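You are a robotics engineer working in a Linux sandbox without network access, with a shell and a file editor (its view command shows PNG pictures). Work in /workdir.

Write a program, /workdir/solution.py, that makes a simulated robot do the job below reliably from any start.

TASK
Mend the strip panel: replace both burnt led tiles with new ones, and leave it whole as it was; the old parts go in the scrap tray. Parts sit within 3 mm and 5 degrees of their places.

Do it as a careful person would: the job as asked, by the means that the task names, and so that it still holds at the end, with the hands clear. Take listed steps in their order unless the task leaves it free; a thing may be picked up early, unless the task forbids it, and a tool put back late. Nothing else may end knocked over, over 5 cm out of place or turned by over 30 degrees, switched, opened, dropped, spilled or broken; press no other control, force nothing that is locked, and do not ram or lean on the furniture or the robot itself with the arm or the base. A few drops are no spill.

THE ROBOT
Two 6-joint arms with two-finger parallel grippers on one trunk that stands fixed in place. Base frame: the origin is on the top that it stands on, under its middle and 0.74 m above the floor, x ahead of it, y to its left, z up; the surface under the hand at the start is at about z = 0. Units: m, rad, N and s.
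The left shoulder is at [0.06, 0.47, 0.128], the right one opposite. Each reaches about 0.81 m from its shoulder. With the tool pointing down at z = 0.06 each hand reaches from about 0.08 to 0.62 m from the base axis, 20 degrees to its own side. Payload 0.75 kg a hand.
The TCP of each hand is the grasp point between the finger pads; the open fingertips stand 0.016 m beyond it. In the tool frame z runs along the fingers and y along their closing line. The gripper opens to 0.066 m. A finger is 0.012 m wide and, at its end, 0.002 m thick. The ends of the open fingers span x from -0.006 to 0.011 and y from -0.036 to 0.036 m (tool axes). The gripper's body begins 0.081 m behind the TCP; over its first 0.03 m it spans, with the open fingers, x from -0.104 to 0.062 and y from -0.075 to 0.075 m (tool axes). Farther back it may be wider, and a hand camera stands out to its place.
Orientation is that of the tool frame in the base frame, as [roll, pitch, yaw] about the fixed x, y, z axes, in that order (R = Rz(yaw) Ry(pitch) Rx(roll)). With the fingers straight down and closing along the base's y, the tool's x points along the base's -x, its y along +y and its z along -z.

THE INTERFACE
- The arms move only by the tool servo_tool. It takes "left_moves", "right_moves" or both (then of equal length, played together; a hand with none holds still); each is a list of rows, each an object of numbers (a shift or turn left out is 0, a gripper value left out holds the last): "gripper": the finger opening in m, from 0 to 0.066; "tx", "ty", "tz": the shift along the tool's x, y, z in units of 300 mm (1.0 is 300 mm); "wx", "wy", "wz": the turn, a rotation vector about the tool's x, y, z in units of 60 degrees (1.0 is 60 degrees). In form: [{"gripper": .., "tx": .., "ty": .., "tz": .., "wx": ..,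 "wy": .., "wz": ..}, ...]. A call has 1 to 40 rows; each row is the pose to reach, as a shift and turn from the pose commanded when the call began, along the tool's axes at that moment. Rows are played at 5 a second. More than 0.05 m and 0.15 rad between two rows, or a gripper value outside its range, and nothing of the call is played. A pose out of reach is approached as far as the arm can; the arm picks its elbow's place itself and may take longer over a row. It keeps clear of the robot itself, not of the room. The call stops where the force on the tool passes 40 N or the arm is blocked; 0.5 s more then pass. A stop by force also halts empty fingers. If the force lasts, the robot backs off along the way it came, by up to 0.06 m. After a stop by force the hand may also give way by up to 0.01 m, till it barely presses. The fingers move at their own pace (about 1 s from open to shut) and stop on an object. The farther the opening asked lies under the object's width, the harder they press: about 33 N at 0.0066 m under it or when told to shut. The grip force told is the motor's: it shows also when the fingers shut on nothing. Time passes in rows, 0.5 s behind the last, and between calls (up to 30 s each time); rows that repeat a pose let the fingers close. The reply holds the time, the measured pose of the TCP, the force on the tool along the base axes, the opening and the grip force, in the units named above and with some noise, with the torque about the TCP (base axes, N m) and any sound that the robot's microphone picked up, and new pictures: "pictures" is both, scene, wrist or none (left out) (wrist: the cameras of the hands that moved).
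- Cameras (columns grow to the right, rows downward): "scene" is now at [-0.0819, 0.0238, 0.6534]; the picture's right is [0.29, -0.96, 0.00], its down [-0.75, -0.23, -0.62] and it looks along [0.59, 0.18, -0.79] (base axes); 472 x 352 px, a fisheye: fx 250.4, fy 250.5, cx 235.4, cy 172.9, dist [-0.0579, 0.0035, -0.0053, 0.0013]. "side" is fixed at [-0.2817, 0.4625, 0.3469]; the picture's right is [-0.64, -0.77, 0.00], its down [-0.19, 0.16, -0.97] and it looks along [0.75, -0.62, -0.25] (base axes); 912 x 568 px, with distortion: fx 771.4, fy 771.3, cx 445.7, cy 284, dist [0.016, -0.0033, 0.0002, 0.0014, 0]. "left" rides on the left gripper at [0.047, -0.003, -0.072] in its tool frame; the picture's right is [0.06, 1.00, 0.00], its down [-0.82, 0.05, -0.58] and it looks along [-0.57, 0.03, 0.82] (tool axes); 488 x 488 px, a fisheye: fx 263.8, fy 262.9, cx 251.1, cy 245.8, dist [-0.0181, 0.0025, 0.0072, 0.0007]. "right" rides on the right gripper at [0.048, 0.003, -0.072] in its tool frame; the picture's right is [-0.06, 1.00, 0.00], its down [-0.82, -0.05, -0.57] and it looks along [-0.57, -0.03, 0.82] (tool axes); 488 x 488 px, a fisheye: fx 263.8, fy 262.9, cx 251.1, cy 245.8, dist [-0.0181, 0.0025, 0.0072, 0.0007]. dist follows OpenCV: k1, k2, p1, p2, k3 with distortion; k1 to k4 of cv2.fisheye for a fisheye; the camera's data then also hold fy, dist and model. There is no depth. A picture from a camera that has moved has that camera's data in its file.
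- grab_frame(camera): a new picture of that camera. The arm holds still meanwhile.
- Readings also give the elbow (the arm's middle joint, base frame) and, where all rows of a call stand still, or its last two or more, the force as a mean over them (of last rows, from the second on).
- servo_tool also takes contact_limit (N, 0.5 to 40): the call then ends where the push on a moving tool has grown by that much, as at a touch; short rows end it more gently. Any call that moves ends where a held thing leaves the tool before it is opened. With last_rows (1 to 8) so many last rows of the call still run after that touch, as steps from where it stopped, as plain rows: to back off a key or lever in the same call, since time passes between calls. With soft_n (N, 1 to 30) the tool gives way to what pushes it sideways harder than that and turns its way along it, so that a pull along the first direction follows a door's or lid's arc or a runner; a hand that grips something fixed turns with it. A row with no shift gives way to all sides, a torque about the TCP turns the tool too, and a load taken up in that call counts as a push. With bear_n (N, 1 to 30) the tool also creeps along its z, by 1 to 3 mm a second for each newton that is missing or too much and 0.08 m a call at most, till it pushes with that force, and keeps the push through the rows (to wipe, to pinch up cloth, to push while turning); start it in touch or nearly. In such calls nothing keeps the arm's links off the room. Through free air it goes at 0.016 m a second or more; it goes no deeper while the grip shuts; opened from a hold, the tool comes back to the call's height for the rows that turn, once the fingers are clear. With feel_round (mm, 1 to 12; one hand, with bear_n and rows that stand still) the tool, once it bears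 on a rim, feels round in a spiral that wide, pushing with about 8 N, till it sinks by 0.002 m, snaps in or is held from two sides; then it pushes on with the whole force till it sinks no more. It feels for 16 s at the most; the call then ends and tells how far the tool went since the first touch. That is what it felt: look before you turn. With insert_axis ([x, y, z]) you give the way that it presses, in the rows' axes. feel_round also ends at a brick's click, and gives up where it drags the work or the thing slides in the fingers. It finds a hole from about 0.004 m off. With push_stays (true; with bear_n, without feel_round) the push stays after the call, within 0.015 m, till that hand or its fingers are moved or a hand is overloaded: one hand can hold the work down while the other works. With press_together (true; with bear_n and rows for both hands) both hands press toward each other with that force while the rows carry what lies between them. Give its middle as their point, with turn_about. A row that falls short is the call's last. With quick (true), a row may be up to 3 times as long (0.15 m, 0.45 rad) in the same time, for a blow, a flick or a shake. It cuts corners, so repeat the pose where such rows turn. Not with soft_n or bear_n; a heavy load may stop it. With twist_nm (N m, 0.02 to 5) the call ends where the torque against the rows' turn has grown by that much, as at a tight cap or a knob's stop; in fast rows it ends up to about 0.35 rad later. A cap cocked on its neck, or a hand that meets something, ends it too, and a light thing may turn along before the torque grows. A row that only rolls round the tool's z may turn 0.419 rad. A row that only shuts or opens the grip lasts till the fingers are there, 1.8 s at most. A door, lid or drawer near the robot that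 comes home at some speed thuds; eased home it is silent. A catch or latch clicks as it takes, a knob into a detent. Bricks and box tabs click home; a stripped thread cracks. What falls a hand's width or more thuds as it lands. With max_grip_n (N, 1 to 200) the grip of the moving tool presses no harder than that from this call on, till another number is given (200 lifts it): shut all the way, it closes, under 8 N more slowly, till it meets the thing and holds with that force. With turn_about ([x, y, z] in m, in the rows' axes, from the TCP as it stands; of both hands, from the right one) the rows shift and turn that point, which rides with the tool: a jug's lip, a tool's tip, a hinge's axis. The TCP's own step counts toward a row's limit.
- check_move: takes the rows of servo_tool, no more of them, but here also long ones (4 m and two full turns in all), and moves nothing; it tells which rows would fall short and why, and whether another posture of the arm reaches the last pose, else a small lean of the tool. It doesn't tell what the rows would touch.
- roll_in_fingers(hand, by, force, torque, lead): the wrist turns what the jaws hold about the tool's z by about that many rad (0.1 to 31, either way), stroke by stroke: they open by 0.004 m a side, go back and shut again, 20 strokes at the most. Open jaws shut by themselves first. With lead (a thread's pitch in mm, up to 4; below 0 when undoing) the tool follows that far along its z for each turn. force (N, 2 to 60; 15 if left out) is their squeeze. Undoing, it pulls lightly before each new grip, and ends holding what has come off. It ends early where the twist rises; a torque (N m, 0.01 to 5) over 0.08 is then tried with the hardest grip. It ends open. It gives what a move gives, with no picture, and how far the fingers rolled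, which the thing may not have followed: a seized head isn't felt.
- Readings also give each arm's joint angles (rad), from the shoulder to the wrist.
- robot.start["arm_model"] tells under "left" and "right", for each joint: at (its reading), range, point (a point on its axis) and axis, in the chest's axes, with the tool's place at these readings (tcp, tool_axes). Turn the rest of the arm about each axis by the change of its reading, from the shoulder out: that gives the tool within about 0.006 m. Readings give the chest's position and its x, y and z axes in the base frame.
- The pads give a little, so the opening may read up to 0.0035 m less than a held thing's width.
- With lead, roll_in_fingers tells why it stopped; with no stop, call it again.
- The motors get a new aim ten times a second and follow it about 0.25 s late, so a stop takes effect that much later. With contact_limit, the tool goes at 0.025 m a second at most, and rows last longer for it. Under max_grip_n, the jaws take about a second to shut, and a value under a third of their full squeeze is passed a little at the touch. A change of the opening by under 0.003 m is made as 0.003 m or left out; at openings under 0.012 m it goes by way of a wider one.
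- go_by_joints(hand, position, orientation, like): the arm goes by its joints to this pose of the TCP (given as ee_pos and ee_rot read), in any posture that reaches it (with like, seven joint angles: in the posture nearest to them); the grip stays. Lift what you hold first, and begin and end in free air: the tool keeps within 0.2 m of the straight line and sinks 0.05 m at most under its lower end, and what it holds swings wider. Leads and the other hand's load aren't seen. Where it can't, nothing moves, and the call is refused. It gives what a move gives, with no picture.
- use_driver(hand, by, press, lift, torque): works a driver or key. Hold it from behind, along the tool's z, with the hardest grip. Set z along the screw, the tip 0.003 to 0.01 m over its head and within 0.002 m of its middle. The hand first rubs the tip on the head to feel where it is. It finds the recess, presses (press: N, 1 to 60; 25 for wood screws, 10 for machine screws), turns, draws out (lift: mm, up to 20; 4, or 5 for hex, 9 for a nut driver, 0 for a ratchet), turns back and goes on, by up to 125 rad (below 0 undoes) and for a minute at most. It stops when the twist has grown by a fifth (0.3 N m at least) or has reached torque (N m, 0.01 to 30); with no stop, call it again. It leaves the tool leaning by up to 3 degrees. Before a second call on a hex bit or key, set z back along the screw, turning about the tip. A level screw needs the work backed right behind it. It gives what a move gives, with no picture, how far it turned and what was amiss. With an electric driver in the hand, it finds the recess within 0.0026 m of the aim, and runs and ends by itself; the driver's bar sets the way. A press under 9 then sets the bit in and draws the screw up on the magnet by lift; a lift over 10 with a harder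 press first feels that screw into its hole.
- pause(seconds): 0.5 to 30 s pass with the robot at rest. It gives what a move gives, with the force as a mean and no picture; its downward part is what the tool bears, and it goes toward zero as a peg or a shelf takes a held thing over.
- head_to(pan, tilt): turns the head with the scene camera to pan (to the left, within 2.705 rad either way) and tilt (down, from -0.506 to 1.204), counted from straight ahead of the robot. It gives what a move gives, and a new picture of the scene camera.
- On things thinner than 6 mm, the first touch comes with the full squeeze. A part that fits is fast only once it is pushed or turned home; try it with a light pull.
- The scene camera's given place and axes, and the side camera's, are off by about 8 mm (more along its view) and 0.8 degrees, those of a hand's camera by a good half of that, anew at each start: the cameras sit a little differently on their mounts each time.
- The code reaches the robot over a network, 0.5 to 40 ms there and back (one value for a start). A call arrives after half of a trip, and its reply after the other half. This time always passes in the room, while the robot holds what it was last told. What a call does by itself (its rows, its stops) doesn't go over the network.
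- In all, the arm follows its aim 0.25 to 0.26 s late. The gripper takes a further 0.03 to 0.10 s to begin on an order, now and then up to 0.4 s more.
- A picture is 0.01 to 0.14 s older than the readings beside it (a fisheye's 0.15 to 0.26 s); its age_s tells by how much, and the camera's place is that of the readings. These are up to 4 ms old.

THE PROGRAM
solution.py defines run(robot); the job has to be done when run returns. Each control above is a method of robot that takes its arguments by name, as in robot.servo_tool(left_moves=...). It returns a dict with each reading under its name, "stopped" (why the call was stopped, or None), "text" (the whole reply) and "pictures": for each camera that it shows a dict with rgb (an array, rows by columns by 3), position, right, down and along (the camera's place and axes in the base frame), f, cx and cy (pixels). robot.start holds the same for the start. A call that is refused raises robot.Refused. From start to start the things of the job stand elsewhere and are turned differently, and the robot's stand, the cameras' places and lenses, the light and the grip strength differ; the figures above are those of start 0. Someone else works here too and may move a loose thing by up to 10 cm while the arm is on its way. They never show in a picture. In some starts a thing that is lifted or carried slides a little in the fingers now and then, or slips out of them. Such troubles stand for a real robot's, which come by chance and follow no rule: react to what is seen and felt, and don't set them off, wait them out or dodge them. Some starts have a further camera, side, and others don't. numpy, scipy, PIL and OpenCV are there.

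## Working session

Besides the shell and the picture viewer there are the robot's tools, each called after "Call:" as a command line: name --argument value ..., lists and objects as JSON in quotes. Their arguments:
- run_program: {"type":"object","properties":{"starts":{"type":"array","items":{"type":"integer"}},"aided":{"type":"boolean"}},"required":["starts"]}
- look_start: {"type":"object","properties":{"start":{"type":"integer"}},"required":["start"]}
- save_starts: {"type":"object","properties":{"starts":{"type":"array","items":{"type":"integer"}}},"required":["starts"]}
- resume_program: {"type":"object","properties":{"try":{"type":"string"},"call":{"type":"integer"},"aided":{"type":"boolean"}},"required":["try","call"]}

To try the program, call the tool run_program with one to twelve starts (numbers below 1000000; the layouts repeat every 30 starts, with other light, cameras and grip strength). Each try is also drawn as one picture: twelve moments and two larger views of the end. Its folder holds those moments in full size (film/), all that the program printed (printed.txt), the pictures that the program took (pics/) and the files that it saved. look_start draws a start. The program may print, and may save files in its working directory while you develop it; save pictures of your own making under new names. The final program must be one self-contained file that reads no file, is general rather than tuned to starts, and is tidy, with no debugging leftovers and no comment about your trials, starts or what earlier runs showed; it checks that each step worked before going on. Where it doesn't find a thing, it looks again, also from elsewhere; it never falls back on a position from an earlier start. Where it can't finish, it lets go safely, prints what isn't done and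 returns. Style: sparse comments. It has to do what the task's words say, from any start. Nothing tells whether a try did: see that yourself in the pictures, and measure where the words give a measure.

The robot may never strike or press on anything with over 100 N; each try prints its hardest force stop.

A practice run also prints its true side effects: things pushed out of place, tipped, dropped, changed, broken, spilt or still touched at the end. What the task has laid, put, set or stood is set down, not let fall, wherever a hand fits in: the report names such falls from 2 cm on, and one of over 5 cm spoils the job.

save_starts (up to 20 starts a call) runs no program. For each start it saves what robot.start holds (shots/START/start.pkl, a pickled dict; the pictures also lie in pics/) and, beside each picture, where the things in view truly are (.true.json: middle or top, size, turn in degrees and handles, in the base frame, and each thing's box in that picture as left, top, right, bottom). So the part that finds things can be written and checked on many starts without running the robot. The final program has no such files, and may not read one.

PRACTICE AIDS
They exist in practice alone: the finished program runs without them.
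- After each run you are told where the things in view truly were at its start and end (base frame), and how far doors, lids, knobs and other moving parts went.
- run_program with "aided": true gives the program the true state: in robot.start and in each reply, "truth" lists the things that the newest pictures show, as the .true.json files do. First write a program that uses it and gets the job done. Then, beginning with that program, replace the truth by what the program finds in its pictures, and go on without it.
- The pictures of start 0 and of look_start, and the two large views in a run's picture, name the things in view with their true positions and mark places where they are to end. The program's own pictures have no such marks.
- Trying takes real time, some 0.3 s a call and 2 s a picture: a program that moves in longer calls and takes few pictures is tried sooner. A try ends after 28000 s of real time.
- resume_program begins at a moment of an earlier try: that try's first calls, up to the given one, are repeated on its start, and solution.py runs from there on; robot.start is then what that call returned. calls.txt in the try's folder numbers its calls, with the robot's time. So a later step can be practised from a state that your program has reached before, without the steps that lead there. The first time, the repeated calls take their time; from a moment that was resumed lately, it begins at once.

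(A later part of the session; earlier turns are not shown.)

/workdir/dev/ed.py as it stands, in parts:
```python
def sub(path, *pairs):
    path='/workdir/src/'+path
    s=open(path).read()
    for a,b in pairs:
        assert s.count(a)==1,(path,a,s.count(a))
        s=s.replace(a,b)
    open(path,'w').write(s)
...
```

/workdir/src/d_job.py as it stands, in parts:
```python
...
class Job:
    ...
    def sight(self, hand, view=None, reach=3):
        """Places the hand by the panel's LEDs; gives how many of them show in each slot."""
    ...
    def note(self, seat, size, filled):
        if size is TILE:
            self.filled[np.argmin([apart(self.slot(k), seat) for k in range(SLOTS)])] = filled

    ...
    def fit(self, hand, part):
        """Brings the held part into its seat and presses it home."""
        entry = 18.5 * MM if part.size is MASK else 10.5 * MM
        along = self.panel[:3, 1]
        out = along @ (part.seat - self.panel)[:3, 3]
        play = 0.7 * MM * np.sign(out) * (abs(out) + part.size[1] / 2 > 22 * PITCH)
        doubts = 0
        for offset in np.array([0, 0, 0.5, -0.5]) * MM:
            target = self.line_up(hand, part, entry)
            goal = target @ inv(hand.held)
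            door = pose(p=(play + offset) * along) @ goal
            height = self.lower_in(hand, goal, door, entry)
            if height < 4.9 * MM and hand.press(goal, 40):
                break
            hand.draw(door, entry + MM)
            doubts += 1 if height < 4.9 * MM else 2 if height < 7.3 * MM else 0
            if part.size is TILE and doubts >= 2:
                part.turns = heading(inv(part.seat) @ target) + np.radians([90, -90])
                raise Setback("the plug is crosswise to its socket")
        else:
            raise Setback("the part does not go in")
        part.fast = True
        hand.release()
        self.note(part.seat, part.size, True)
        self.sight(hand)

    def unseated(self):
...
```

```bash
cd /workdir && cat src/c_arm.py
```

```text
class Chain:
    """An arm's kinematics."""

    def __init__(self, model, chest):
        self.keep = [i for i, a in enumerate(model["axis"]) if np.linalg.norm(a) > 0.5]
        self.at = np.array(model["at"])[self.keep]
        self.points = np.array(model["point"])[self.keep] + chest
        self.axes = np.array(model["axis"])[self.keep]
        self.axes /= np.linalg.norm(self.axes, axis=1)[:, None]
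        u, _, vt = np.linalg.svd(np.array(model["tool_axes"]).T)
        self.tool = pose(u @ vt, np.array(model["tcp"]) + chest)
        self.shoulder, elbow, wrist = self.points[[1, 2, 4]]
        self.span = np.linalg.norm(elbow - self.shoulder) + np.linalg.norm(wrist - elbow)
        self.wrist = apply(inv(self.tool), wrist)

    def frames(self, q):
        """The tool's pose and its Jacobian."""
        T, axes, points = np.eye(4), [], []
        for R, a, p in zip(turn(self.axes * (q - self.at)[:, None]), self.axes, self.points):
            axes.append(T[:3, :3] @ a)
            points.append(apply(T, p))
            T = T @ pose(R, p - R @ p)
        T = T @ self.tool
        return T, np.r_[np.cross(axes, T[:3, 3] - points).T, np.transpose(axes)]

    def forward(self, q):
        return self.frames(q)[0]

    def coords(self, T):
        """Place, tilt and yaw of a pose; the yaw is unwound as the wrist's roll is."""
        axis = np.cross(-UP, T[:3, 2])
        tilt = axis / np.sinc(np.arccos(np.clip(-T[2, 2], -1, 1)) / np.pi)
        reach = apply(T, self.wrist) - self.shoulder
        bearing = np.arctan2(reach[1], reach[0])
        roll = wrap(heading(turn(-tilt) @ T[:3, :3]) - bearing - np.pi)
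        return np.r_[T[:3, 3], tilt[:2], bearing + np.pi + roll], bearing, roll

    def solve(self, goal, q=None):
        if q is None:
            (_, bearing, roll), (_, bearing0, roll0) = self.coords(goal), self.coords(self.tool)
            q = self.at + np.r_[(bearing - bearing0) * self.axes[0, 2], 0, 0, 0, 0, (roll - roll0) * np.sign(self.axes[5, 2])]
        for _ in range(40):
            T, J = self.frames(q)
            dq = np.linalg.solve(J.T @ J + 1e-4 * np.eye(6), J.T @ gap(goal, T))
            q = q + dq * min(1, 0.3 / (abs(dq).max() + 1e-12))
            if abs(dq).max() < 1e-6:
                break
        return q

    def line(self, A, B, step):
        a, b = self.coords(A)[0], self.coords(B)[0]
        n = int(max(np.linalg.norm((b - a)[:3]) / step, (np.linalg.norm((b - a)[3:5]) + abs(b - a)[5]) / 0.13)) + 1
        return [pose(turn(np.r_[c[3:5], 0]) @ down(0, 0, 0, c[5])[:3, :3], c[:3]) for c in np.linspace(a, b, n + 1)[1:]]


class Hand:
    """One arm. Goals are true poses; the offsets of its readings are learnt from sights of the panel."""

    BODY = np.array([[x, y, -0.085] for x in (-0.104, -0.02, 0.062) for y in (-0.075, 0, 0.075)])
    FINGERS = np.array([[0, s * y, z] for s in (1, -1) for y, z in ((0.03, 0.016), (0.042, -0.01))])

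    def __init__(self, robot, side):
        self.robot, self.side = robot, side
        self.chain = Chain(robot.start["arm_model"][side], np.array(robot.start["chest position"]))
        self.take(robot.start)
        self.aim = self.read
        self.mount = inv(self.read) @ View(robot.start["pictures"][side]).T
        self.bias, self.local, self.fixes = np.zeros(15), np.zeros(6), []
        self.size = self.held = self.lost = None
        self.parked, self.undone, self.free = False, 0, 0

    def take(self, reply):
        key = self.side + "_"
        self.heard = " ".join(line for line in reply.get("text", "").splitlines() if line.startswith("heard"))
        self.read = pose(Rotation.from_euler("xyz", reply[key + "ee_rot"]).as_matrix(), reply[key + "ee_pos"])
        self.q = self.chain.solve(self.read, np.array(reply[key + "joint angles"])[self.chain.keep])
        self.force = np.array(reply.get(key + "mean force", reply[key + "ft_force"]))
        self.width = reply[key + "width"]

    def model(self, q, bias):
        """The tool's pose, given offsets of the joints, of the arm's foot and of the tool."""
        return pose(p=bias[6:9]) @ self.chain.forward(q + bias[:6]) @ shift(np.eye(4), bias[9:])

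    def tcp(self):
        return shift(self.model(self.q, self.bias), self.local)

    def reading_for(self, goal):
        goal = pose(p=-self.bias[6:9]) @ shift(goal, -self.local) @ inv(shift(np.eye(4), self.bias[9:]))
        return self.chain.forward(self.chain.solve(goal) - self.bias[:6])

    def learn(self, camera, sure):
        """Takes in where the camera truly is just now."""
        tool = camera @ inv(self.mount)
        prior = np.r_[0.03, 0.015, 0.015, 0.06, 0.03, 0.04, 0.025, 0.025, 0.01, [0.002] * 3, [0.005] * 3]

        def misses(b):
            each = [gap(T, self.model(q, b)) / np.repeat([0.5 * MM, 0.003], 3) for q, T in self.fixes]
            return np.concatenate(each + [b / prior])

        if sure:
            self.fixes = [(q, T) for q, T in self.fixes if abs(q - self.q).max() > 0.05] + [(self.q, tool)]
            self.bias = least_squares(misses, self.bias, x_scale=prior, loss="soft_l1", max_nfev=15).x
        self.local = gap(tool, self.model(self.q, self.bias))

    def look(self):
        self.hear(self.robot.pause(seconds=0.5))
        view = View(self.robot.grab_frame(camera=self.side)["pictures"][self.side])
        view.T = self.tcp() @ self.mount
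        return view

    def screens(self):
        """Rectangles that cover the fingers and the held part, as the camera sees them."""
        T, finger = self.tcp(), np.array([0.4, 0.4])
        screens = [(T @ pose(p=(-0.19, s * (0.2 + self.width / 2), 0.016)), finger) for s in (1, -1)]
        if self.held is not None:
            screens += [(T @ self.held @ level(0, 0, z), self.size) for z in (0, -10 * MM)]
        return screens

    def strain(self, T, scene, room=None, offsets=np.zeros((1, 3))):
        """How awkward pose T is for this arm, at each of the offsets; infinite if out of reach."""
        P = T[:3, 3] + offsets
        reach = P + T[:3, :3] @ self.chain.wrist - self.chain.shoulder - self.bias[6:9]
        reach[:, 2] += max(0, CARRY_Z - T[2, 3])
        slack = self.chain.span - np.linalg.norm(reach, axis=1)
        roll = abs(wrap(self.chain.coords(T)[0][5] - np.arctan2(reach[:, 1], reach[:, 0]) - np.pi))
        cost = (np.maximum(0.1 - slack, 0) / 0.04) ** 2 + (np.maximum(roll - 2.2, 0) / 0.4) ** 2
        cost += (np.arccos(np.clip(-T[2, 2], -1, 1)) / 0.2) ** 2
        # Near its foot the arm folds its elbow back, out of sight.
        cost += (np.maximum(0.26 - np.hypot(*reach.T[:2]), 0) / 0.025) ** 2
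        body = P[:, None] + self.BODY @ T[:3, :3].T
        clear = scene.sample(scene.headroom, body) + 0.25 * body[..., 2]
        cost += (np.maximum(0.035 - clear.min(1), 0) / 0.012) ** 2
        if room is not None:
            clear = scene.sample(room, P[:, None] + self.FINGERS @ T[:3, :3].T)
            cost += (np.maximum(0.014 - clear, 0) ** 2).sum(1) / 0.007 ** 2
        return np.where((slack < 0.015) | (np.hypot(*reach.T[:2]) < 0.18) | (roll > 2.8), np.inf, cost)

    def hear(self, reply):
        self.take(reply)
        self.undone += self.heard.count("pop") - self.heard.count("snap")
        notes(self, reply)  #D
        if self.size is not None and (self.width < self.size[0] - 6 * MM or "left the" in (reply["stopped"] or "")):
            self.lost, self.size, self.held = self.tcp() @ self.held, None, None
            raise Setback("the part slipped out of the fingers")

    def play(self, aims, grip=None):
        """Plays the poses as rows; tells whether all of them ran."""
        self.parked = False
        for first in range(0, len(aims), 40):
            rows = []
            for T in aims[first:first + 40]:
                e = gap(inv(self.aim) @ T, np.eye(4)) / np.repeat([0.3, np.pi / 3], 3)
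                rows.append(dict(zip(("tx", "ty", "tz", "wx", "wy", "wz"), np.round(e, 7).tolist())))
                if grip is not None:
                    rows[-1]["gripper"] = float(grip)
            try:
                reply = self.robot.servo_tool(**{self.side + "_moves": rows})
            except self.robot.Refused as refusal:
                raise Setback(f"a move was refused: {refusal}")
            self.take(reply)
            self.aim = self.read if reply["stopped"] else T
            self.hear(reply)
            if reply["stopped"]:
                return False
        return True

    def move(self, *goals, grip=None):
        aims, step = [self.aim], 0.045 if self.size is None else 0.03
        for goal in goals:
            aims += self.chain.line(aims[-1], self.reading_for(goal), step)
        if not self.play(aims[1:] + aims[-1:], grip):
            raise Setback("the arm was stopped on its way")

    def travel(self, goal, grip=None):
        """Goes up, along the lane in front of the trunk, and down."""
        ends = [raised(T, max(0, CARRY_Z - T[2, 3])) for T in (self.tcp(), goal)]
        lane = [pose(T[:3, :3], (np.clip(T[0, 3], 0.2, 0.33), *T[1:3, 3])) for T in ends]
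        e = gap(*ends)
        near = np.linalg.norm(e[:2]) < 0.06 and np.linalg.norm(e[3:]) < 0.4
        self.move(ends[0], *([] if near else lane), ends[1], goal, grip=grip)

    def park(self):
        if not self.parked:
            self.travel(down(0.35, self.chain.shoulder[1], 0.28, np.pi))
            self.parked = True

    def nudge(self, e, step=0.01):
        aim = shift(self.aim, np.r_[e, np.zeros(6 - len(e))])
        return self.play(self.chain.line(self.aim, aim, step))

    def swing(self, x, y, yaw=0.0):
        """A small sideways step made by the wrist alone, which sticks less than the arm."""
        arm = -self.tcp()[:3, :3] @ self.chain.wrist
        tilt = np.array([-y, x, 0]) / arm[2]
        return np.r_[np.cross(tilt, arm), tilt[:2], yaw]

    def steer(self, e, coarse=False):
        """A sideways correction of the error e."""
        arm = -self.tcp()[:3, :3] @ self.chain.wrist
        if coarse and np.hypot(*(e[:3] - np.cross(e[3:], arm))[:2]) > 3 * MM:
            return 0.7 * e * [1, 1, 0, 1, 1, 1]
        miss = e[[0, 1, 5]]
        return self.swing(*np.where(abs(miss) > [0.4 * MM, 0.4 * MM, 0.005], 0.6 * miss, 0))

    def hover(self, goal, height, grip=None):
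        """Comes down to height above goal, allowing for the sag, and notes the force in free air."""
        aim = shift(self.aim, gap(raised(goal, height), self.tcp()))
        ran = self.play(self.chain.line(self.aim, aim, 0.008) + [aim], grip)
        miss = gap(raised(goal, height), self.tcp())
        if not ran or np.hypot(*miss[:2]) > 12 * MM or self.force[2] > 15:
            raise Setback("the hand does not get to its place")
        self.free = max(self.force[2], 2)

    def sink(self, goal, floor, slack=None):
        """Steps down to floor above goal, and waits there to be within slack; False at a touch."""
        waits = 0
        for _ in range(50):
            e = gap(goal, self.tcp())
            way = -e[2] - floor
            log("  dn", -e, self.force)  #D
            if self.force[2] > self.free + 4.5:
                return False
            step = self.steer(e, slack is not None)
            if way > 0:
                step[2] -= np.clip(0.4 * way, 1.5 * MM, 5 * MM)
            elif slack is None or np.hypot(*e[:2]) + 0.03 * abs(e[5]) < slack or waits == 8:
                return True
            else:
                waits += 1
            self.nudge(step)
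        raise Setback("the hand does not get down")

    def wiggle(self):
        """Rubs the held part round on the edge that it has met; tells whether it slid off."""
        rest, height = self.aim, self.tcp()[2, 3]
        for radius in (3 * MM, 4.5 * MM):
            steps = [self.swing(radius * np.cos(a), radius * np.sin(a)) for a in np.arange(9) * np.pi / 4]
            self.play([shift(rest, step) for step in steps] + [rest] * 2)
            log("  wiggle", (self.tcp()[2, 3] - height) * 1e3, self.force)  #D
            if self.tcp()[2, 3] < height - 1.3 * MM:
                return True
        return False

    def flex(self, aim, torques):
        """The aim that adds these torques to the joints."""
        return self.chain.forward(self.chain.solve(aim, self.q) + torques / STIFFNESS)

    def draw(self, goal, height):
        """Rises out of a tight place. Only the shoulder turns back, so no joint's lag swings the part aside."""
        for _ in range(30):
            e = gap(goal, self.tcp())
            log("  up", -e, self.force)  #D
            if -e[2] > height or self.force[2] < -20:
                break
            lever = self.chain.frames(self.q)[1][2, 1]
            self.play([self.flex(shift(self.aim, self.steer(e)), np.eye(6)[1] * STIFFNESS * 3 * MM / lever)])
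        self.nudge(0.025 * UP, 0.005)

    def grip(self, width):
        for _ in range(4):
            before = self.width
            self.play([self.aim] * 3, grip=width)
            if abs(self.width - before) < 0.5 * MM or abs(self.width - width) < MM:
                break

    def seize(self, size, place):
        self.grip(0)
        log("seize", self.width)  #D
        if not -4.5 * MM < self.width - size[0] < 3 * MM:
            self.release()
            raise Setback("the fingers did not close on the part")
        self.size, self.held = size, inv(self.tcp()) @ place

    def release(self):
        for _ in range(8):
            if self.force[2] < 1.5:
                break
            self.nudge(MM * UP * np.clip(self.force[2] / 4, 1, 4))
        width = min(self.width + 18 * MM, OPEN)
        self.size = self.held = None
        self.grip(width)
        self.nudge(0.04 * UP, 0.008)

    def press(self, goal, most):
        """Pushes straight down, ever harder, but gently while short of goal; tells whether something snapped in."""
        rest, before = self.aim, self.undone
        for push in np.arange(6, 60, 4):
            ran = self.play([self.flex(rest, -push * self.chain.frames(self.q)[1][2])])
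            height = gap(self.tcp(), goal)[2]
            log("  press", push, height * 1e3, self.force)  #D
            if self.undone < before or not ran or self.force[2] > (most if height < 3.3 * MM else 21):
                break
        self.play(self.chain.line(self.aim, rest, 0.008) + [rest])
        return self.undone < before
```

```bash
cd /workdir && cat src/a_geom.py src/b_vision.py; cat src/z_debug.py; cat build.sh
```

```text
"""Mends the strip panel: mask off, burnt tile into the scrap tray, new tile in, mask on."""
import contextlib
import itertools

import cv2
import numpy as np
from scipy.ndimage import distance_transform_edt, map_coordinates
from scipy.optimize import least_squares
from scipy.signal import correlate2d
from scipy.spatial import cKDTree
from scipy.spatial.transform import Rotation

MM = 0.001
UP = np.array([0.0, 0.0, 1.0])

# A part's frame lies in the middle of its LED plane, x across the panel and y along it.
PITCH = 4.8 * MM
SLOTS = 6
PANEL_Z = 54 * MM
LOOSE_Z = 18 * MM
HOLES_Z = -1.4 * MM
TILE = np.array([38, 38]) * MM
MASK = np.array([45, 115]) * MM
TRAY = np.array([110, 130]) * MM
PANEL = np.array([95, 283]) * MM
TRAY_RIM, TRAY_FLOOR = 26 * MM, 4 * MM

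OPEN = 66 * MM
CARRY_Z = 0.105
STIFFNESS = np.array([250, 270, 170, 70, 70, 40])


class Setback(Exception):
    """A step went wrong and may be tried again."""


class Lost(Setback):
    """A part cannot be found anywhere."""


def pose(R=None, p=(0, 0, 0)):
    T = np.eye(4)
    if R is not None:
        T[:3, :3] = R
    T[:3, 3] = p
    return T


def turn(v):
    return Rotation.from_rotvec(v).as_matrix()


def inv(T):
    return pose(T[:3, :3].T, -T[:3, :3].T @ T[:3, 3])


def apply(T, P):
    return np.asarray(P) @ T[:3, :3].T + T[:3, 3]


def gap(A, B):
    """The shift and turn, along the outer axes, that take pose B to pose A."""
    return np.r_[A[:3, 3] - B[:3, 3], Rotation.from_matrix(A[:3, :3] @ B[:3, :3].T).as_rotvec()]


def shift(T, e):
    return pose(turn(e[3:]) @ T[:3, :3], T[:3, 3] + e[:3])


def raised(T, h):
    return pose(T[:3, :3], T[:3, 3] + h * UP)


def level(x, y, z, yaw=0.0):
    return pose(turn(yaw * UP), (x, y, z))


def down(x, y, z, yaw, lean=0.0):
    return pose(turn(yaw * UP) @ np.diag([1.0, -1, -1]) @ turn([0, lean, 0]), (x, y, z))


def heading(T):
    return np.arctan2(T[1, 0], T[0, 0])


def wrap(angle, period=2 * np.pi):
    return (angle + period / 2) % period - period / 2


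def apart(A, B):
    return np.linalg.norm(A[:2, 3] - B[:2, 3])


class View:
    """A fisheye picture with its camera's pose T."""

    def __init__(self, pic):
        self.rgb = np.asarray(pic["rgb"])
        u, _, vt = np.linalg.svd(np.c_[pic["right"], pic["down"], pic["along"]])
        self.T = pose(u @ vt, pic["position"])
        self.f = np.array([pic["f"], pic.get("fy", pic["f"])])
        self.c = np.array([pic["cx"], pic["cy"]])
        self.k = np.asarray(pic.get("dist", np.zeros(4)), float)

    def project(self, P):
        r = np.maximum(np.hypot(P[..., 0], P[..., 1]), 1e-9)
        t = np.minimum(np.arctan2(r, P[..., 2]), 1.5)
        return P[..., :2] * (t * np.polyval(np.r_[self.k[3::-1], 1], t * t) / r)[..., None] * self.f + self.c

    def pixels(self, T, P):
        return self.project(apply(inv(self.T) @ T, P))

    def flat(self, T, half, res):
        """The picture laid on the plane z = 0 of frame T, round its origin."""
        x, y = np.meshgrid(np.arange(-half[0], half[0], res), np.arange(-half[1], half[1], res))
        px = self.pixels(T, np.dstack([x, y, 0 * x])).astype(np.float32)
        return cv2.remap(self.rgb, px[..., 0], px[..., 1], cv2.INTER_CUBIC).astype(np.float32)

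    def behind(self, T, P, screens):
        """Which points P of frame T lie behind one of the rectangles (pose, size)."""
        hidden = np.zeros(len(P), bool)
        for S, size in screens:
            eye, Q = apply(inv(S), self.T[:3, 3]), apply(inv(S) @ T, P)
            hit = eye + (Q - eye) * (eye[2] / (eye[2] - Q[:, 2]))[:, None]
            hidden |= (abs(hit[:, :2]) < size / 2 + 3 * MM).all(1)
        return hidden

    def plain(self, T, P):
        """Which points P of frame T are well inside the picture and seen from above."""
        ray = apply(inv(T), self.T[:3, 3]) - P
        inside = np.linalg.norm(self.pixels(T, P) - self.c, axis=1) < 0.47 * len(self.rgb)
        return inside & (ray[:, 2] > 0.75 * np.linalg.norm(ray, axis=1))


def find_dots(view, T, half, screens, res=0.6 * MM):
    grey = view.flat(T, half, res).min(2)
    wide = cv2.GaussianBlur(grey, (0, 0), 2.2 * MM / res)
    d = cv2.GaussianBlur(grey, (0, 0), 0.8 * MM / res) - wide
    top = (d >= cv2.dilate(d, np.ones((7, 7), np.uint8))) & (d > 0.05 * (wide + 25))
    top[[0, -1]] = top[:, [0, -1]] = False
    y, x = np.nonzero(top)
    dx, dy = (d[y, x + 1] - d[y, x - 1]) / 2, (d[y + 1, x] - d[y - 1, x]) / 2
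    xx, yy = d[y, x + 1] + d[y, x - 1] - 2 * d[y, x], d[y + 1, x] + d[y - 1, x] - 2 * d[y, x]
    xy = (d[y + 1, x + 1] + d[y - 1, x - 1] - d[y + 1, x - 1] - d[y - 1, x + 1]) / 4
    det = xx * yy - xy * xy
    rounded = det > 0.14 * (xx + yy) ** 2
    det = np.where(rounded, det, 1)
    x, y = x - np.clip((yy * dx - xy * dy) / det, -1, 1), y - np.clip((xx * dy - xy * dx) / det, -1, 1)
    P = np.c_[x * res - half[0], y * res - half[1], 0 * x][rounded]
    return P[~view.behind(T, P, screens)]


def lattices(P, least=12):
    """Groups dots into square lattices, largest first: (whole-number places, indices into P)."""
    if len(P) < least:
        return []
    tree = cKDTree(P)
    dist, near = tree.query(P, 5)
    used, found = np.zeros(len(P), bool), []
    for s in np.argsort(dist[:, 4] / dist[:, 1]):
        if used[s] or not 0.7 * PITCH < dist[s, 1] < 1.3 * PITCH or dist[s, 4] > 1.3 * dist[s, 1]:
            continue
        v = P[near[s, 1:]] - P[s]
        v = v[np.argsort((np.arctan2(v[:, 1], v[:, 0]) + np.pi / 4) % (2 * np.pi))]
        if np.linalg.norm(v[:2] + v[2:], axis=1).max() > 0.2 * PITCH:
            continue
        cells, mine, todo = {(0, 0): s}, {s}, [((0, 0), (v[:2] - v[2:]) / 2)]
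        while todo:
            (i, j), basis = todo.pop(0)
            for axis, sign in ((0, 1), (0, -1), (1, 1), (1, -1)):
                key = (i + sign * (axis == 0), j + sign * (axis == 1))
                if key in cells:
                    continue
                miss, n = tree.query(P[cells[i, j]] + sign * basis[axis])
                if miss < 0.2 * PITCH and n not in mine and not used[n]:
                    new = basis.copy()
                    new[axis] = 0.7 * basis[axis] + 0.3 * sign * (P[n] - P[cells[i, j]])
                    cells[key] = n
                    mine.add(n)
                    todo.append((key, new))
        cells = {(i, j): n for (i, j), n in cells.items()
                 if any({(i + a, j), (i, j + b), (i + a, j + b)} <= cells.keys() for a in (1, -1) for b in (1, -1))}
        if len(cells) >= least:
            ids = np.array(list(cells.values()))
            used[ids] = True
            found.append((np.array(list(cells)), ids))
    return sorted(found, key=lambda f: -len(f[1]))


def sites(ij, shape):
    return np.c_[(ij - (np.array(shape) - 1) / 2) * PITCH, np.zeros(len(ij))]


def fit_pose(view, T, P, px, prior, trust):
    """The pose near T that puts points P at pixels px; trust is the weight of the prior's tilt."""
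    def misses(e):
        X = shift(T, e)
        return np.r_[(view.pixels(X, P) - px).ravel(), trust * (X - prior)[:2, 2]]

    return shift(T, least_squares(misses, np.zeros(6), x_scale=[MM] * 3 + [0.02] * 3, loss="soft_l1", f_scale=0.3).x)


def find_grids(view, prior, pattern, reach, screens=(), trust=0):
    """Finds a pattern of dots within reach rows of the pose prior: yields its pose and the dots seen."""
    shape = np.array(pattern.shape) + 2 * reach
    half = (shape / 2 + 0.5) * PITCH
    P = find_dots(view, prior, half, screens)
    for ij, ids in [found for found in lattices(P[:, :2]) if len(found[1]) < 1.15 * pattern.size][:3]:
        a, b = (ij - ij.mean(0)) @ [1, 1j], (P[ids] - P[ids].mean(0)) @ [1, 1j, 0]
        T = prior @ level(*P[ids].mean(0), np.angle(np.vdot(a, b)))
        Q = sites(ij - ij.mean(0), (1, 1))
        T = fit_pose(view, T, Q, view.pixels(prior, P[ids]), prior, trust)
        corner = sites(np.zeros((1, 2)), shape)[0]
        middle = apply(inv(T), prior[:3, 3])
        middle = Q[0] - corner + np.round((middle - Q[0] + corner) / PITCH) * PITCH
        T = T @ level(middle[0], middle[1], 0)

        dots = find_dots(view, T, half, screens)
        ij = np.round((dots - corner)[:, :2] / PITCH).astype(int)
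        on = (np.linalg.norm(dots - sites(ij, shape), axis=1) < 0.15 * PITCH) & ((ij >= 0) & (ij < shape)).all(1)
        dots, ij = dots[on], ij[on]
        found = np.zeros(shape, bool)
        found[tuple(ij.T)] = True
        every = sites(np.argwhere(np.ones(shape)), shape)
        plain = (view.plain(T, every) & ~view.behind(T, every, screens)).reshape(shape)
        score = correlate2d(np.where(found, 0.5 + 0.5 * plain, -0.8 * plain), pattern, "valid")
        away = abs(np.indices(score.shape) - reach)
        score -= (3 * (away > 0) + 0.1 * away).sum(0)
        first = np.array(np.unravel_index(score.argmax(), score.shape))
        seen = found[first[0]:, first[1]:][:8, :pattern.shape[1]] & pattern
        if seen.sum() >= 24:
            where = np.zeros((*shape, 3))
            where[tuple(ij.T)] = dots
            ij = np.argwhere(seen)
            px = view.pixels(T, where[tuple((ij + first).T)])
            T = T @ level(*(first - reach) * PITCH, 0)
            yield fit_pose(view, T, sites(ij, pattern.shape), px, prior, trust), seen


def find_mount(views, told):
    """Where a hand's camera truly sits, from the outline of the open fingers."""
    view = views[0]
    grey = cv2.GaussianBlur(np.max([v.rgb.max(2) for v in views], 0).astype(np.float32), (0, 0), 0.7)
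    corners = np.array([[17.8, 53.3, -30], [8.1, 34.9, 16], [8.1, 33, 16], [-1.8, 33, 16], [-20.5, 37.8, -40]]) * MM
    edges = ((0, np.linspace(0.05, 0.9, 12)), (2, np.linspace(0.2, 0.8, 6)), (3, np.linspace(0.08, 0.98, 12)))
    P = np.array([corners[k] + t * (corners[k + 1] - corners[k]) for k, ts in edges for t in ts])
    D = np.array([corners[k + 1] - corners[k] for k, ts in edges for _ in ts])
    side = np.repeat([1, -1], len(P))
    P, D = np.r_[P, P * [1, -1, 1]], np.r_[D, D * [1, -1, 1]]

    def at(px):
        return map_coordinates(grey, [px[..., 1], px[..., 0]], order=1, mode="nearest")

    def outline(e):
        X = inv(shift(told, e))
        px = view.project(apply(X, P))
        t = view.project(apply(X, P + 0.01 * D)) - px
        return px, np.c_[-t[:, 1], t[:, 0]] * (side / np.linalg.norm(t, axis=1))[:, None]

    normal = outline(np.zeros(6))[1]
    moves = np.stack(np.meshgrid(*[np.arange(-16, 17, 2) * MM] * 3), -1).reshape(-1, 3)
    px = view.project(apply(inv(told), P)[None] - (moves @ told[:3, :3])[:, None])
    score = np.clip(np.log((at(px + 5 * normal) + 15) / (at(px - 5 * normal) + 15)), 0, 0.7).mean(1)
    e = np.r_[moves[score.argmax()], 0, 0, 0]
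    for reach in (8, 3, 3):
        px, normal = outline(e)
        steps = np.arange(-reach, reach + 0.1, 0.25)
        scan = px[:, None] + steps[None, :, None] * normal[:, None]
        rise = at(scan + normal[:, None]) - at(scan - normal[:, None])
        edge, ok = px + steps[rise.argmax(1), None] * normal, rise.max(1) > 8
        e = least_squares(lambda e: np.r_[((outline(e)[0] - edge) * normal).sum(1)[ok], e / np.repeat([0.01, 0.003], 3)],
                          e, loss="cauchy", f_scale=0.6, x_scale=[MM] * 3 + [0.01] * 3).x
    return shift(told, e)


def scorch(view, T):
    """How much of the tile at T shows red, in LEDs' worth."""
    rgb = view.flat(T, TILE / 2 - MM, MM) + 4
    return (rgb[..., 0] > 1.7 * rgb[..., 1] + 4).sum() / 10


class TopView:
    """A picture laid on a level plane and sorted by colour against the table's."""

    def __init__(self, view, frame, half, res):
        self.frame, self.half, self.res = frame, np.array(half), res
        rgb = cv2.GaussianBlur(view.flat(frame, half, res), (0, 0), 1) + 4
        green = rgb[..., 1]
        table = np.median(rgb[green >= 0.6 * np.percentile(green[green >= min(12, green.max())], 75)], 0)
        shade = np.log(rgb / table)
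        self.dark = shade[..., 2] < -0.55
        self.red = rgb[..., 0] > 1.7 * green + 4
        self.black = (shade[..., 2] < -1.2) & ~self.red
        self.thing = self.dark | (shade[..., 0] - shade[..., 2] > max(0.5 * np.log(table[2] / table[0]), 0.1))

    def cells(self, P):
        return (apply(inv(self.frame), P)[..., :2] + self.half) / self.res

    def sample(self, image, P):
        c = self.cells(P)
        return map_coordinates(image, [c[..., 1], c[..., 0]], order=1, mode="nearest")

    def patch(self, T, size):
        corners = self.cells(apply(T, np.array([[1, 1, 0], [1, -1, 0], [-1, -1, 0], [-1, 1, 0]]) * np.r_[size / 2, 0]))
        return cv2.fillConvexPoly(np.zeros(self.dark.shape, np.uint8), np.round(corners).astype(np.int32), 1) > 0

    def boxes(self, yes, unsure, size, span, most=1):
        """The best places of a rectangle that is filled by yes and has none of it around: (score, pose)."""
        evidence = np.where(unsure, 0, np.where(yes, 1, -1)).astype(np.float32)
        n = int((np.hypot(*size) / 2 + 10 * MM) / self.res) + 1
        u, v = np.meshgrid(*[np.arange(-n, n + 1) * self.res] * 2)
        best, turned = np.full(evidence.shape, -9.0), np.zeros(evidence.shape)
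        for yaw in np.arange(-span, span, 1.5 * self.res / max(size)):
            c, s = np.cos(yaw), np.sin(yaw)
            out = np.maximum(abs(u * c + v * s) - size[0] / 2, abs(v * c - u * s) - size[1] / 2)
            inside = np.clip(0.5 - out / self.res, 0, 1)
            ring = np.clip(0.5 - (out - 10 * MM) / self.res, 0, 1) - inside
            score = cv2.filter2D(evidence, -1, inside / inside.sum() - ring / ring.sum(), borderType=cv2.BORDER_CONSTANT)
            turned[score > best] = yaw
            best = np.maximum(best, score)
        found = []
        for _ in range(most):
            y, x = np.unravel_index(best.argmax(), best.shape)
            T = self.frame @ level(x * self.res - self.half[0], y * self.res - self.half[1], 0, turned[y, x])
            found.append((best[y, x] / 2, T))
            best[self.patch(T, size + 25 * MM)] = -9
        return found


class Survey(TopView):
    """The work area as the head sees it."""

    def __init__(self, view, panel=None):
        super().__init__(view, level(0.3, 0, 12 * MM), (0.33, 0.56), 2.5 * MM)
        nothing = np.zeros_like(self.red)
        score, self.tray = self.boxes(self.red, nothing, TRAY + [12 * MM, 0], np.pi / 2)[0]
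        if score < 0.4:
            self.tray = None
        if panel is None:
            score, panel = self.boxes(self.dark & ~self.red, self.thing & ~self.dark, PANEL, np.pi / 2)[0]
            panel = raised(panel, PANEL_Z - panel[2, 3]) if score > 0.55 else None
        self.panel = panel
        known = nothing if panel is None else self.patch(panel, PANEL + [8 * MM, 0])
        if self.tray is not None:
            known = known | self.patch(self.tray, TRAY + [24 * MM, 12 * MM])
        disc = cv2.getStructuringElement(cv2.MORPH_ELLIPSE, (31, 31))
        tall = cv2.morphologyEx((self.thing & ~known).astype(np.uint8), cv2.MORPH_CLOSE, np.ones((5, 5)))
        tall = cv2.morphologyEx(tall, cv2.MORPH_OPEN, disc) > 0
        self.headroom = (distance_transform_edt(~tall) - distance_transform_edt(tall)) * self.res
        self.unsure = known | tall
        self.busy = cv2.morphologyEx(self.thing.astype(np.uint8), cv2.MORPH_OPEN, np.ones((3, 3))) > 0

    def loose(self, size):
        """Places where a part of this size may lie on the table."""
        span = np.pi / 4 if size[0] == size[1] else np.pi / 2
        found = self.boxes(self.thing, self.unsure, size + 5 * MM, span, 6)
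        return [(score, raised(T, LOOSE_Z - T[2, 3])) for score, T in found if score > 0.45]

    def room(self, without=None):
        """The distance from each place to the nearest thing."""
        return distance_transform_edt(~self.busy if without is None else ~self.busy | self.patch(*without)) * self.res



def _f(x):
    if isinstance(x, np.ndarray) and x.shape == (6,) and x.dtype.kind == 'f' and abs(x[:3]).max() < 0.2 and np.any(x != np.round(x, 1)):
        return '[%.1f %.1f %.1f|%.1f %.1f %.1f]' % (*(x[:3] * 1e3), *np.degrees(x[3:]))
    if isinstance(x, np.ndarray):
        return str(np.round(x, 3).tolist()).replace(',', '')
    return '%.3f' % x if isinstance(x, float) else str(x)


_LOG = []
_REC = None


def log(*a):
    _LOG.append('%3d ' % (len(_REC.log) - 1) + ' '.join(_f(x) for x in a))


def notes(hand, reply):
    t = [l for l in reply['text'].split('\n') if not l.startswith(('left_', 'right_', 'chest', 'head', 'time_s', 'right joints', 'left joints', 'stops so far'))]
    if t:
        log('   >>', ' / '.join(t))


class Rec:
    def __init__(s, r):
        s._r = r; s.start = r.start; s.Refused = r.Refused; s.old = []
        if r.start['time_s'] > 0:
            import pickle
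            name, n = open('/workdir/tmp/resume.txt').read().split()
            s.old = pickle.load(open('/workdir/runs/%s/log.pkl' % name, 'rb'))[:int(n) + 1]
            s.start = s.old[0][2]
        s.log = [('start', {}, s.start)]

    def __getattr__(s, n):
        f = getattr(s._r, n)

        def g(**k):
            if len(s.log) < len(s.old):
                s.log.append(s.old[len(s.log)]); assert s.log[-1][0] == n, (len(s.log), n); return s.log[-1][2]
            import time; t = time.time(); d = f(**k); d['real'] = time.time() - t; s.log.append((n, k, d)); return d
        return g


_run = run


def run(robot):
    global _REC
    import pickle, traceback, time
    _REC = Rec(robot)
    t = time.time()
    try:
        _run(_REC)
    except Exception:
        _LOG.append(traceback.format_exc()); print('CRASH', traceback.format_exc()[-300:])
    finally:
        open('log.txt', 'w').write('\n'.join(_LOG) + '\n')
        pickle.dump(_REC.log, open('log.pkl', 'wb'))
        print('DONE' if _LOG[-1].endswith('DONE') else 'UNFINISHED', [l.replace('SETBACK ', '')[:60] for l in _LOG if 'SETBACK' in l][:12], 'real %.0f s' % (time.time() - t))
#!/bin/bash
cd /workdir
if [ "$1" = final ]; then cat src/a_geom.py src/b_vision.py src/c_arm.py src/d_job.py | grep -v '#D$' > solution.py
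else cat src/a_geom.py src/b_vision.py src/c_arm.py src/d_job.py src/z_debug.py > solution.py; fi
python3 -m py_compile solution.py && wc -l solution.py
```

```bash
cd /workdir && cat dev/ed.py dev/sum.sh && python3 - <<'E'
import sys; sys.path.insert(0,'dev')
from ed import *
sub('d_job.py', ("""        self.note(part.seat, part.size, True)
        self.sight(hand)
""", """        self.note(part.seat, part.size, True)
"""))
E
./build.sh; grep -n "self.note(part.seat" -A3 src/d_job.py; du -sh runs; df -h . | tail -1
```

```text
def sub(path, *pairs):
    path='/workdir/src/'+path
    s=open(path).read()
    for a,b in pairs:
        assert s.count(a)==1,(path,a,s.count(a))
        s=s.replace(a,b)
    open(path,'w').write(s)
def cut(path, start, end, new):
    path='/workdir/src/'+path
    s=open(path).read()
    assert s.count(start)==1,(start,s.count(start))
    i=s.index(start); j=s.index(end,i) if end else len(s)
    open(path,'w').write(s[:i]+new+s[j:])
#!/bin/bash
# key lines of a run's logs
for d in /workdir/runs/$1_start${2:-*}; do echo "== $(basename $d)"; grep -E "${3:-STEP|SETBACK|ENTRY|>>|Error|DONE}" $d/log.txt | cut -c1-${4:-130}; done
1192 solution.py
377:        self.note(part.seat, part.size, True)
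378-
379-    def unseated(self):
380-        return sum(hand.undone for hand in self.hands)
1.6G	runs
/dev/vda        252G  3.2G   78G   4% /
```

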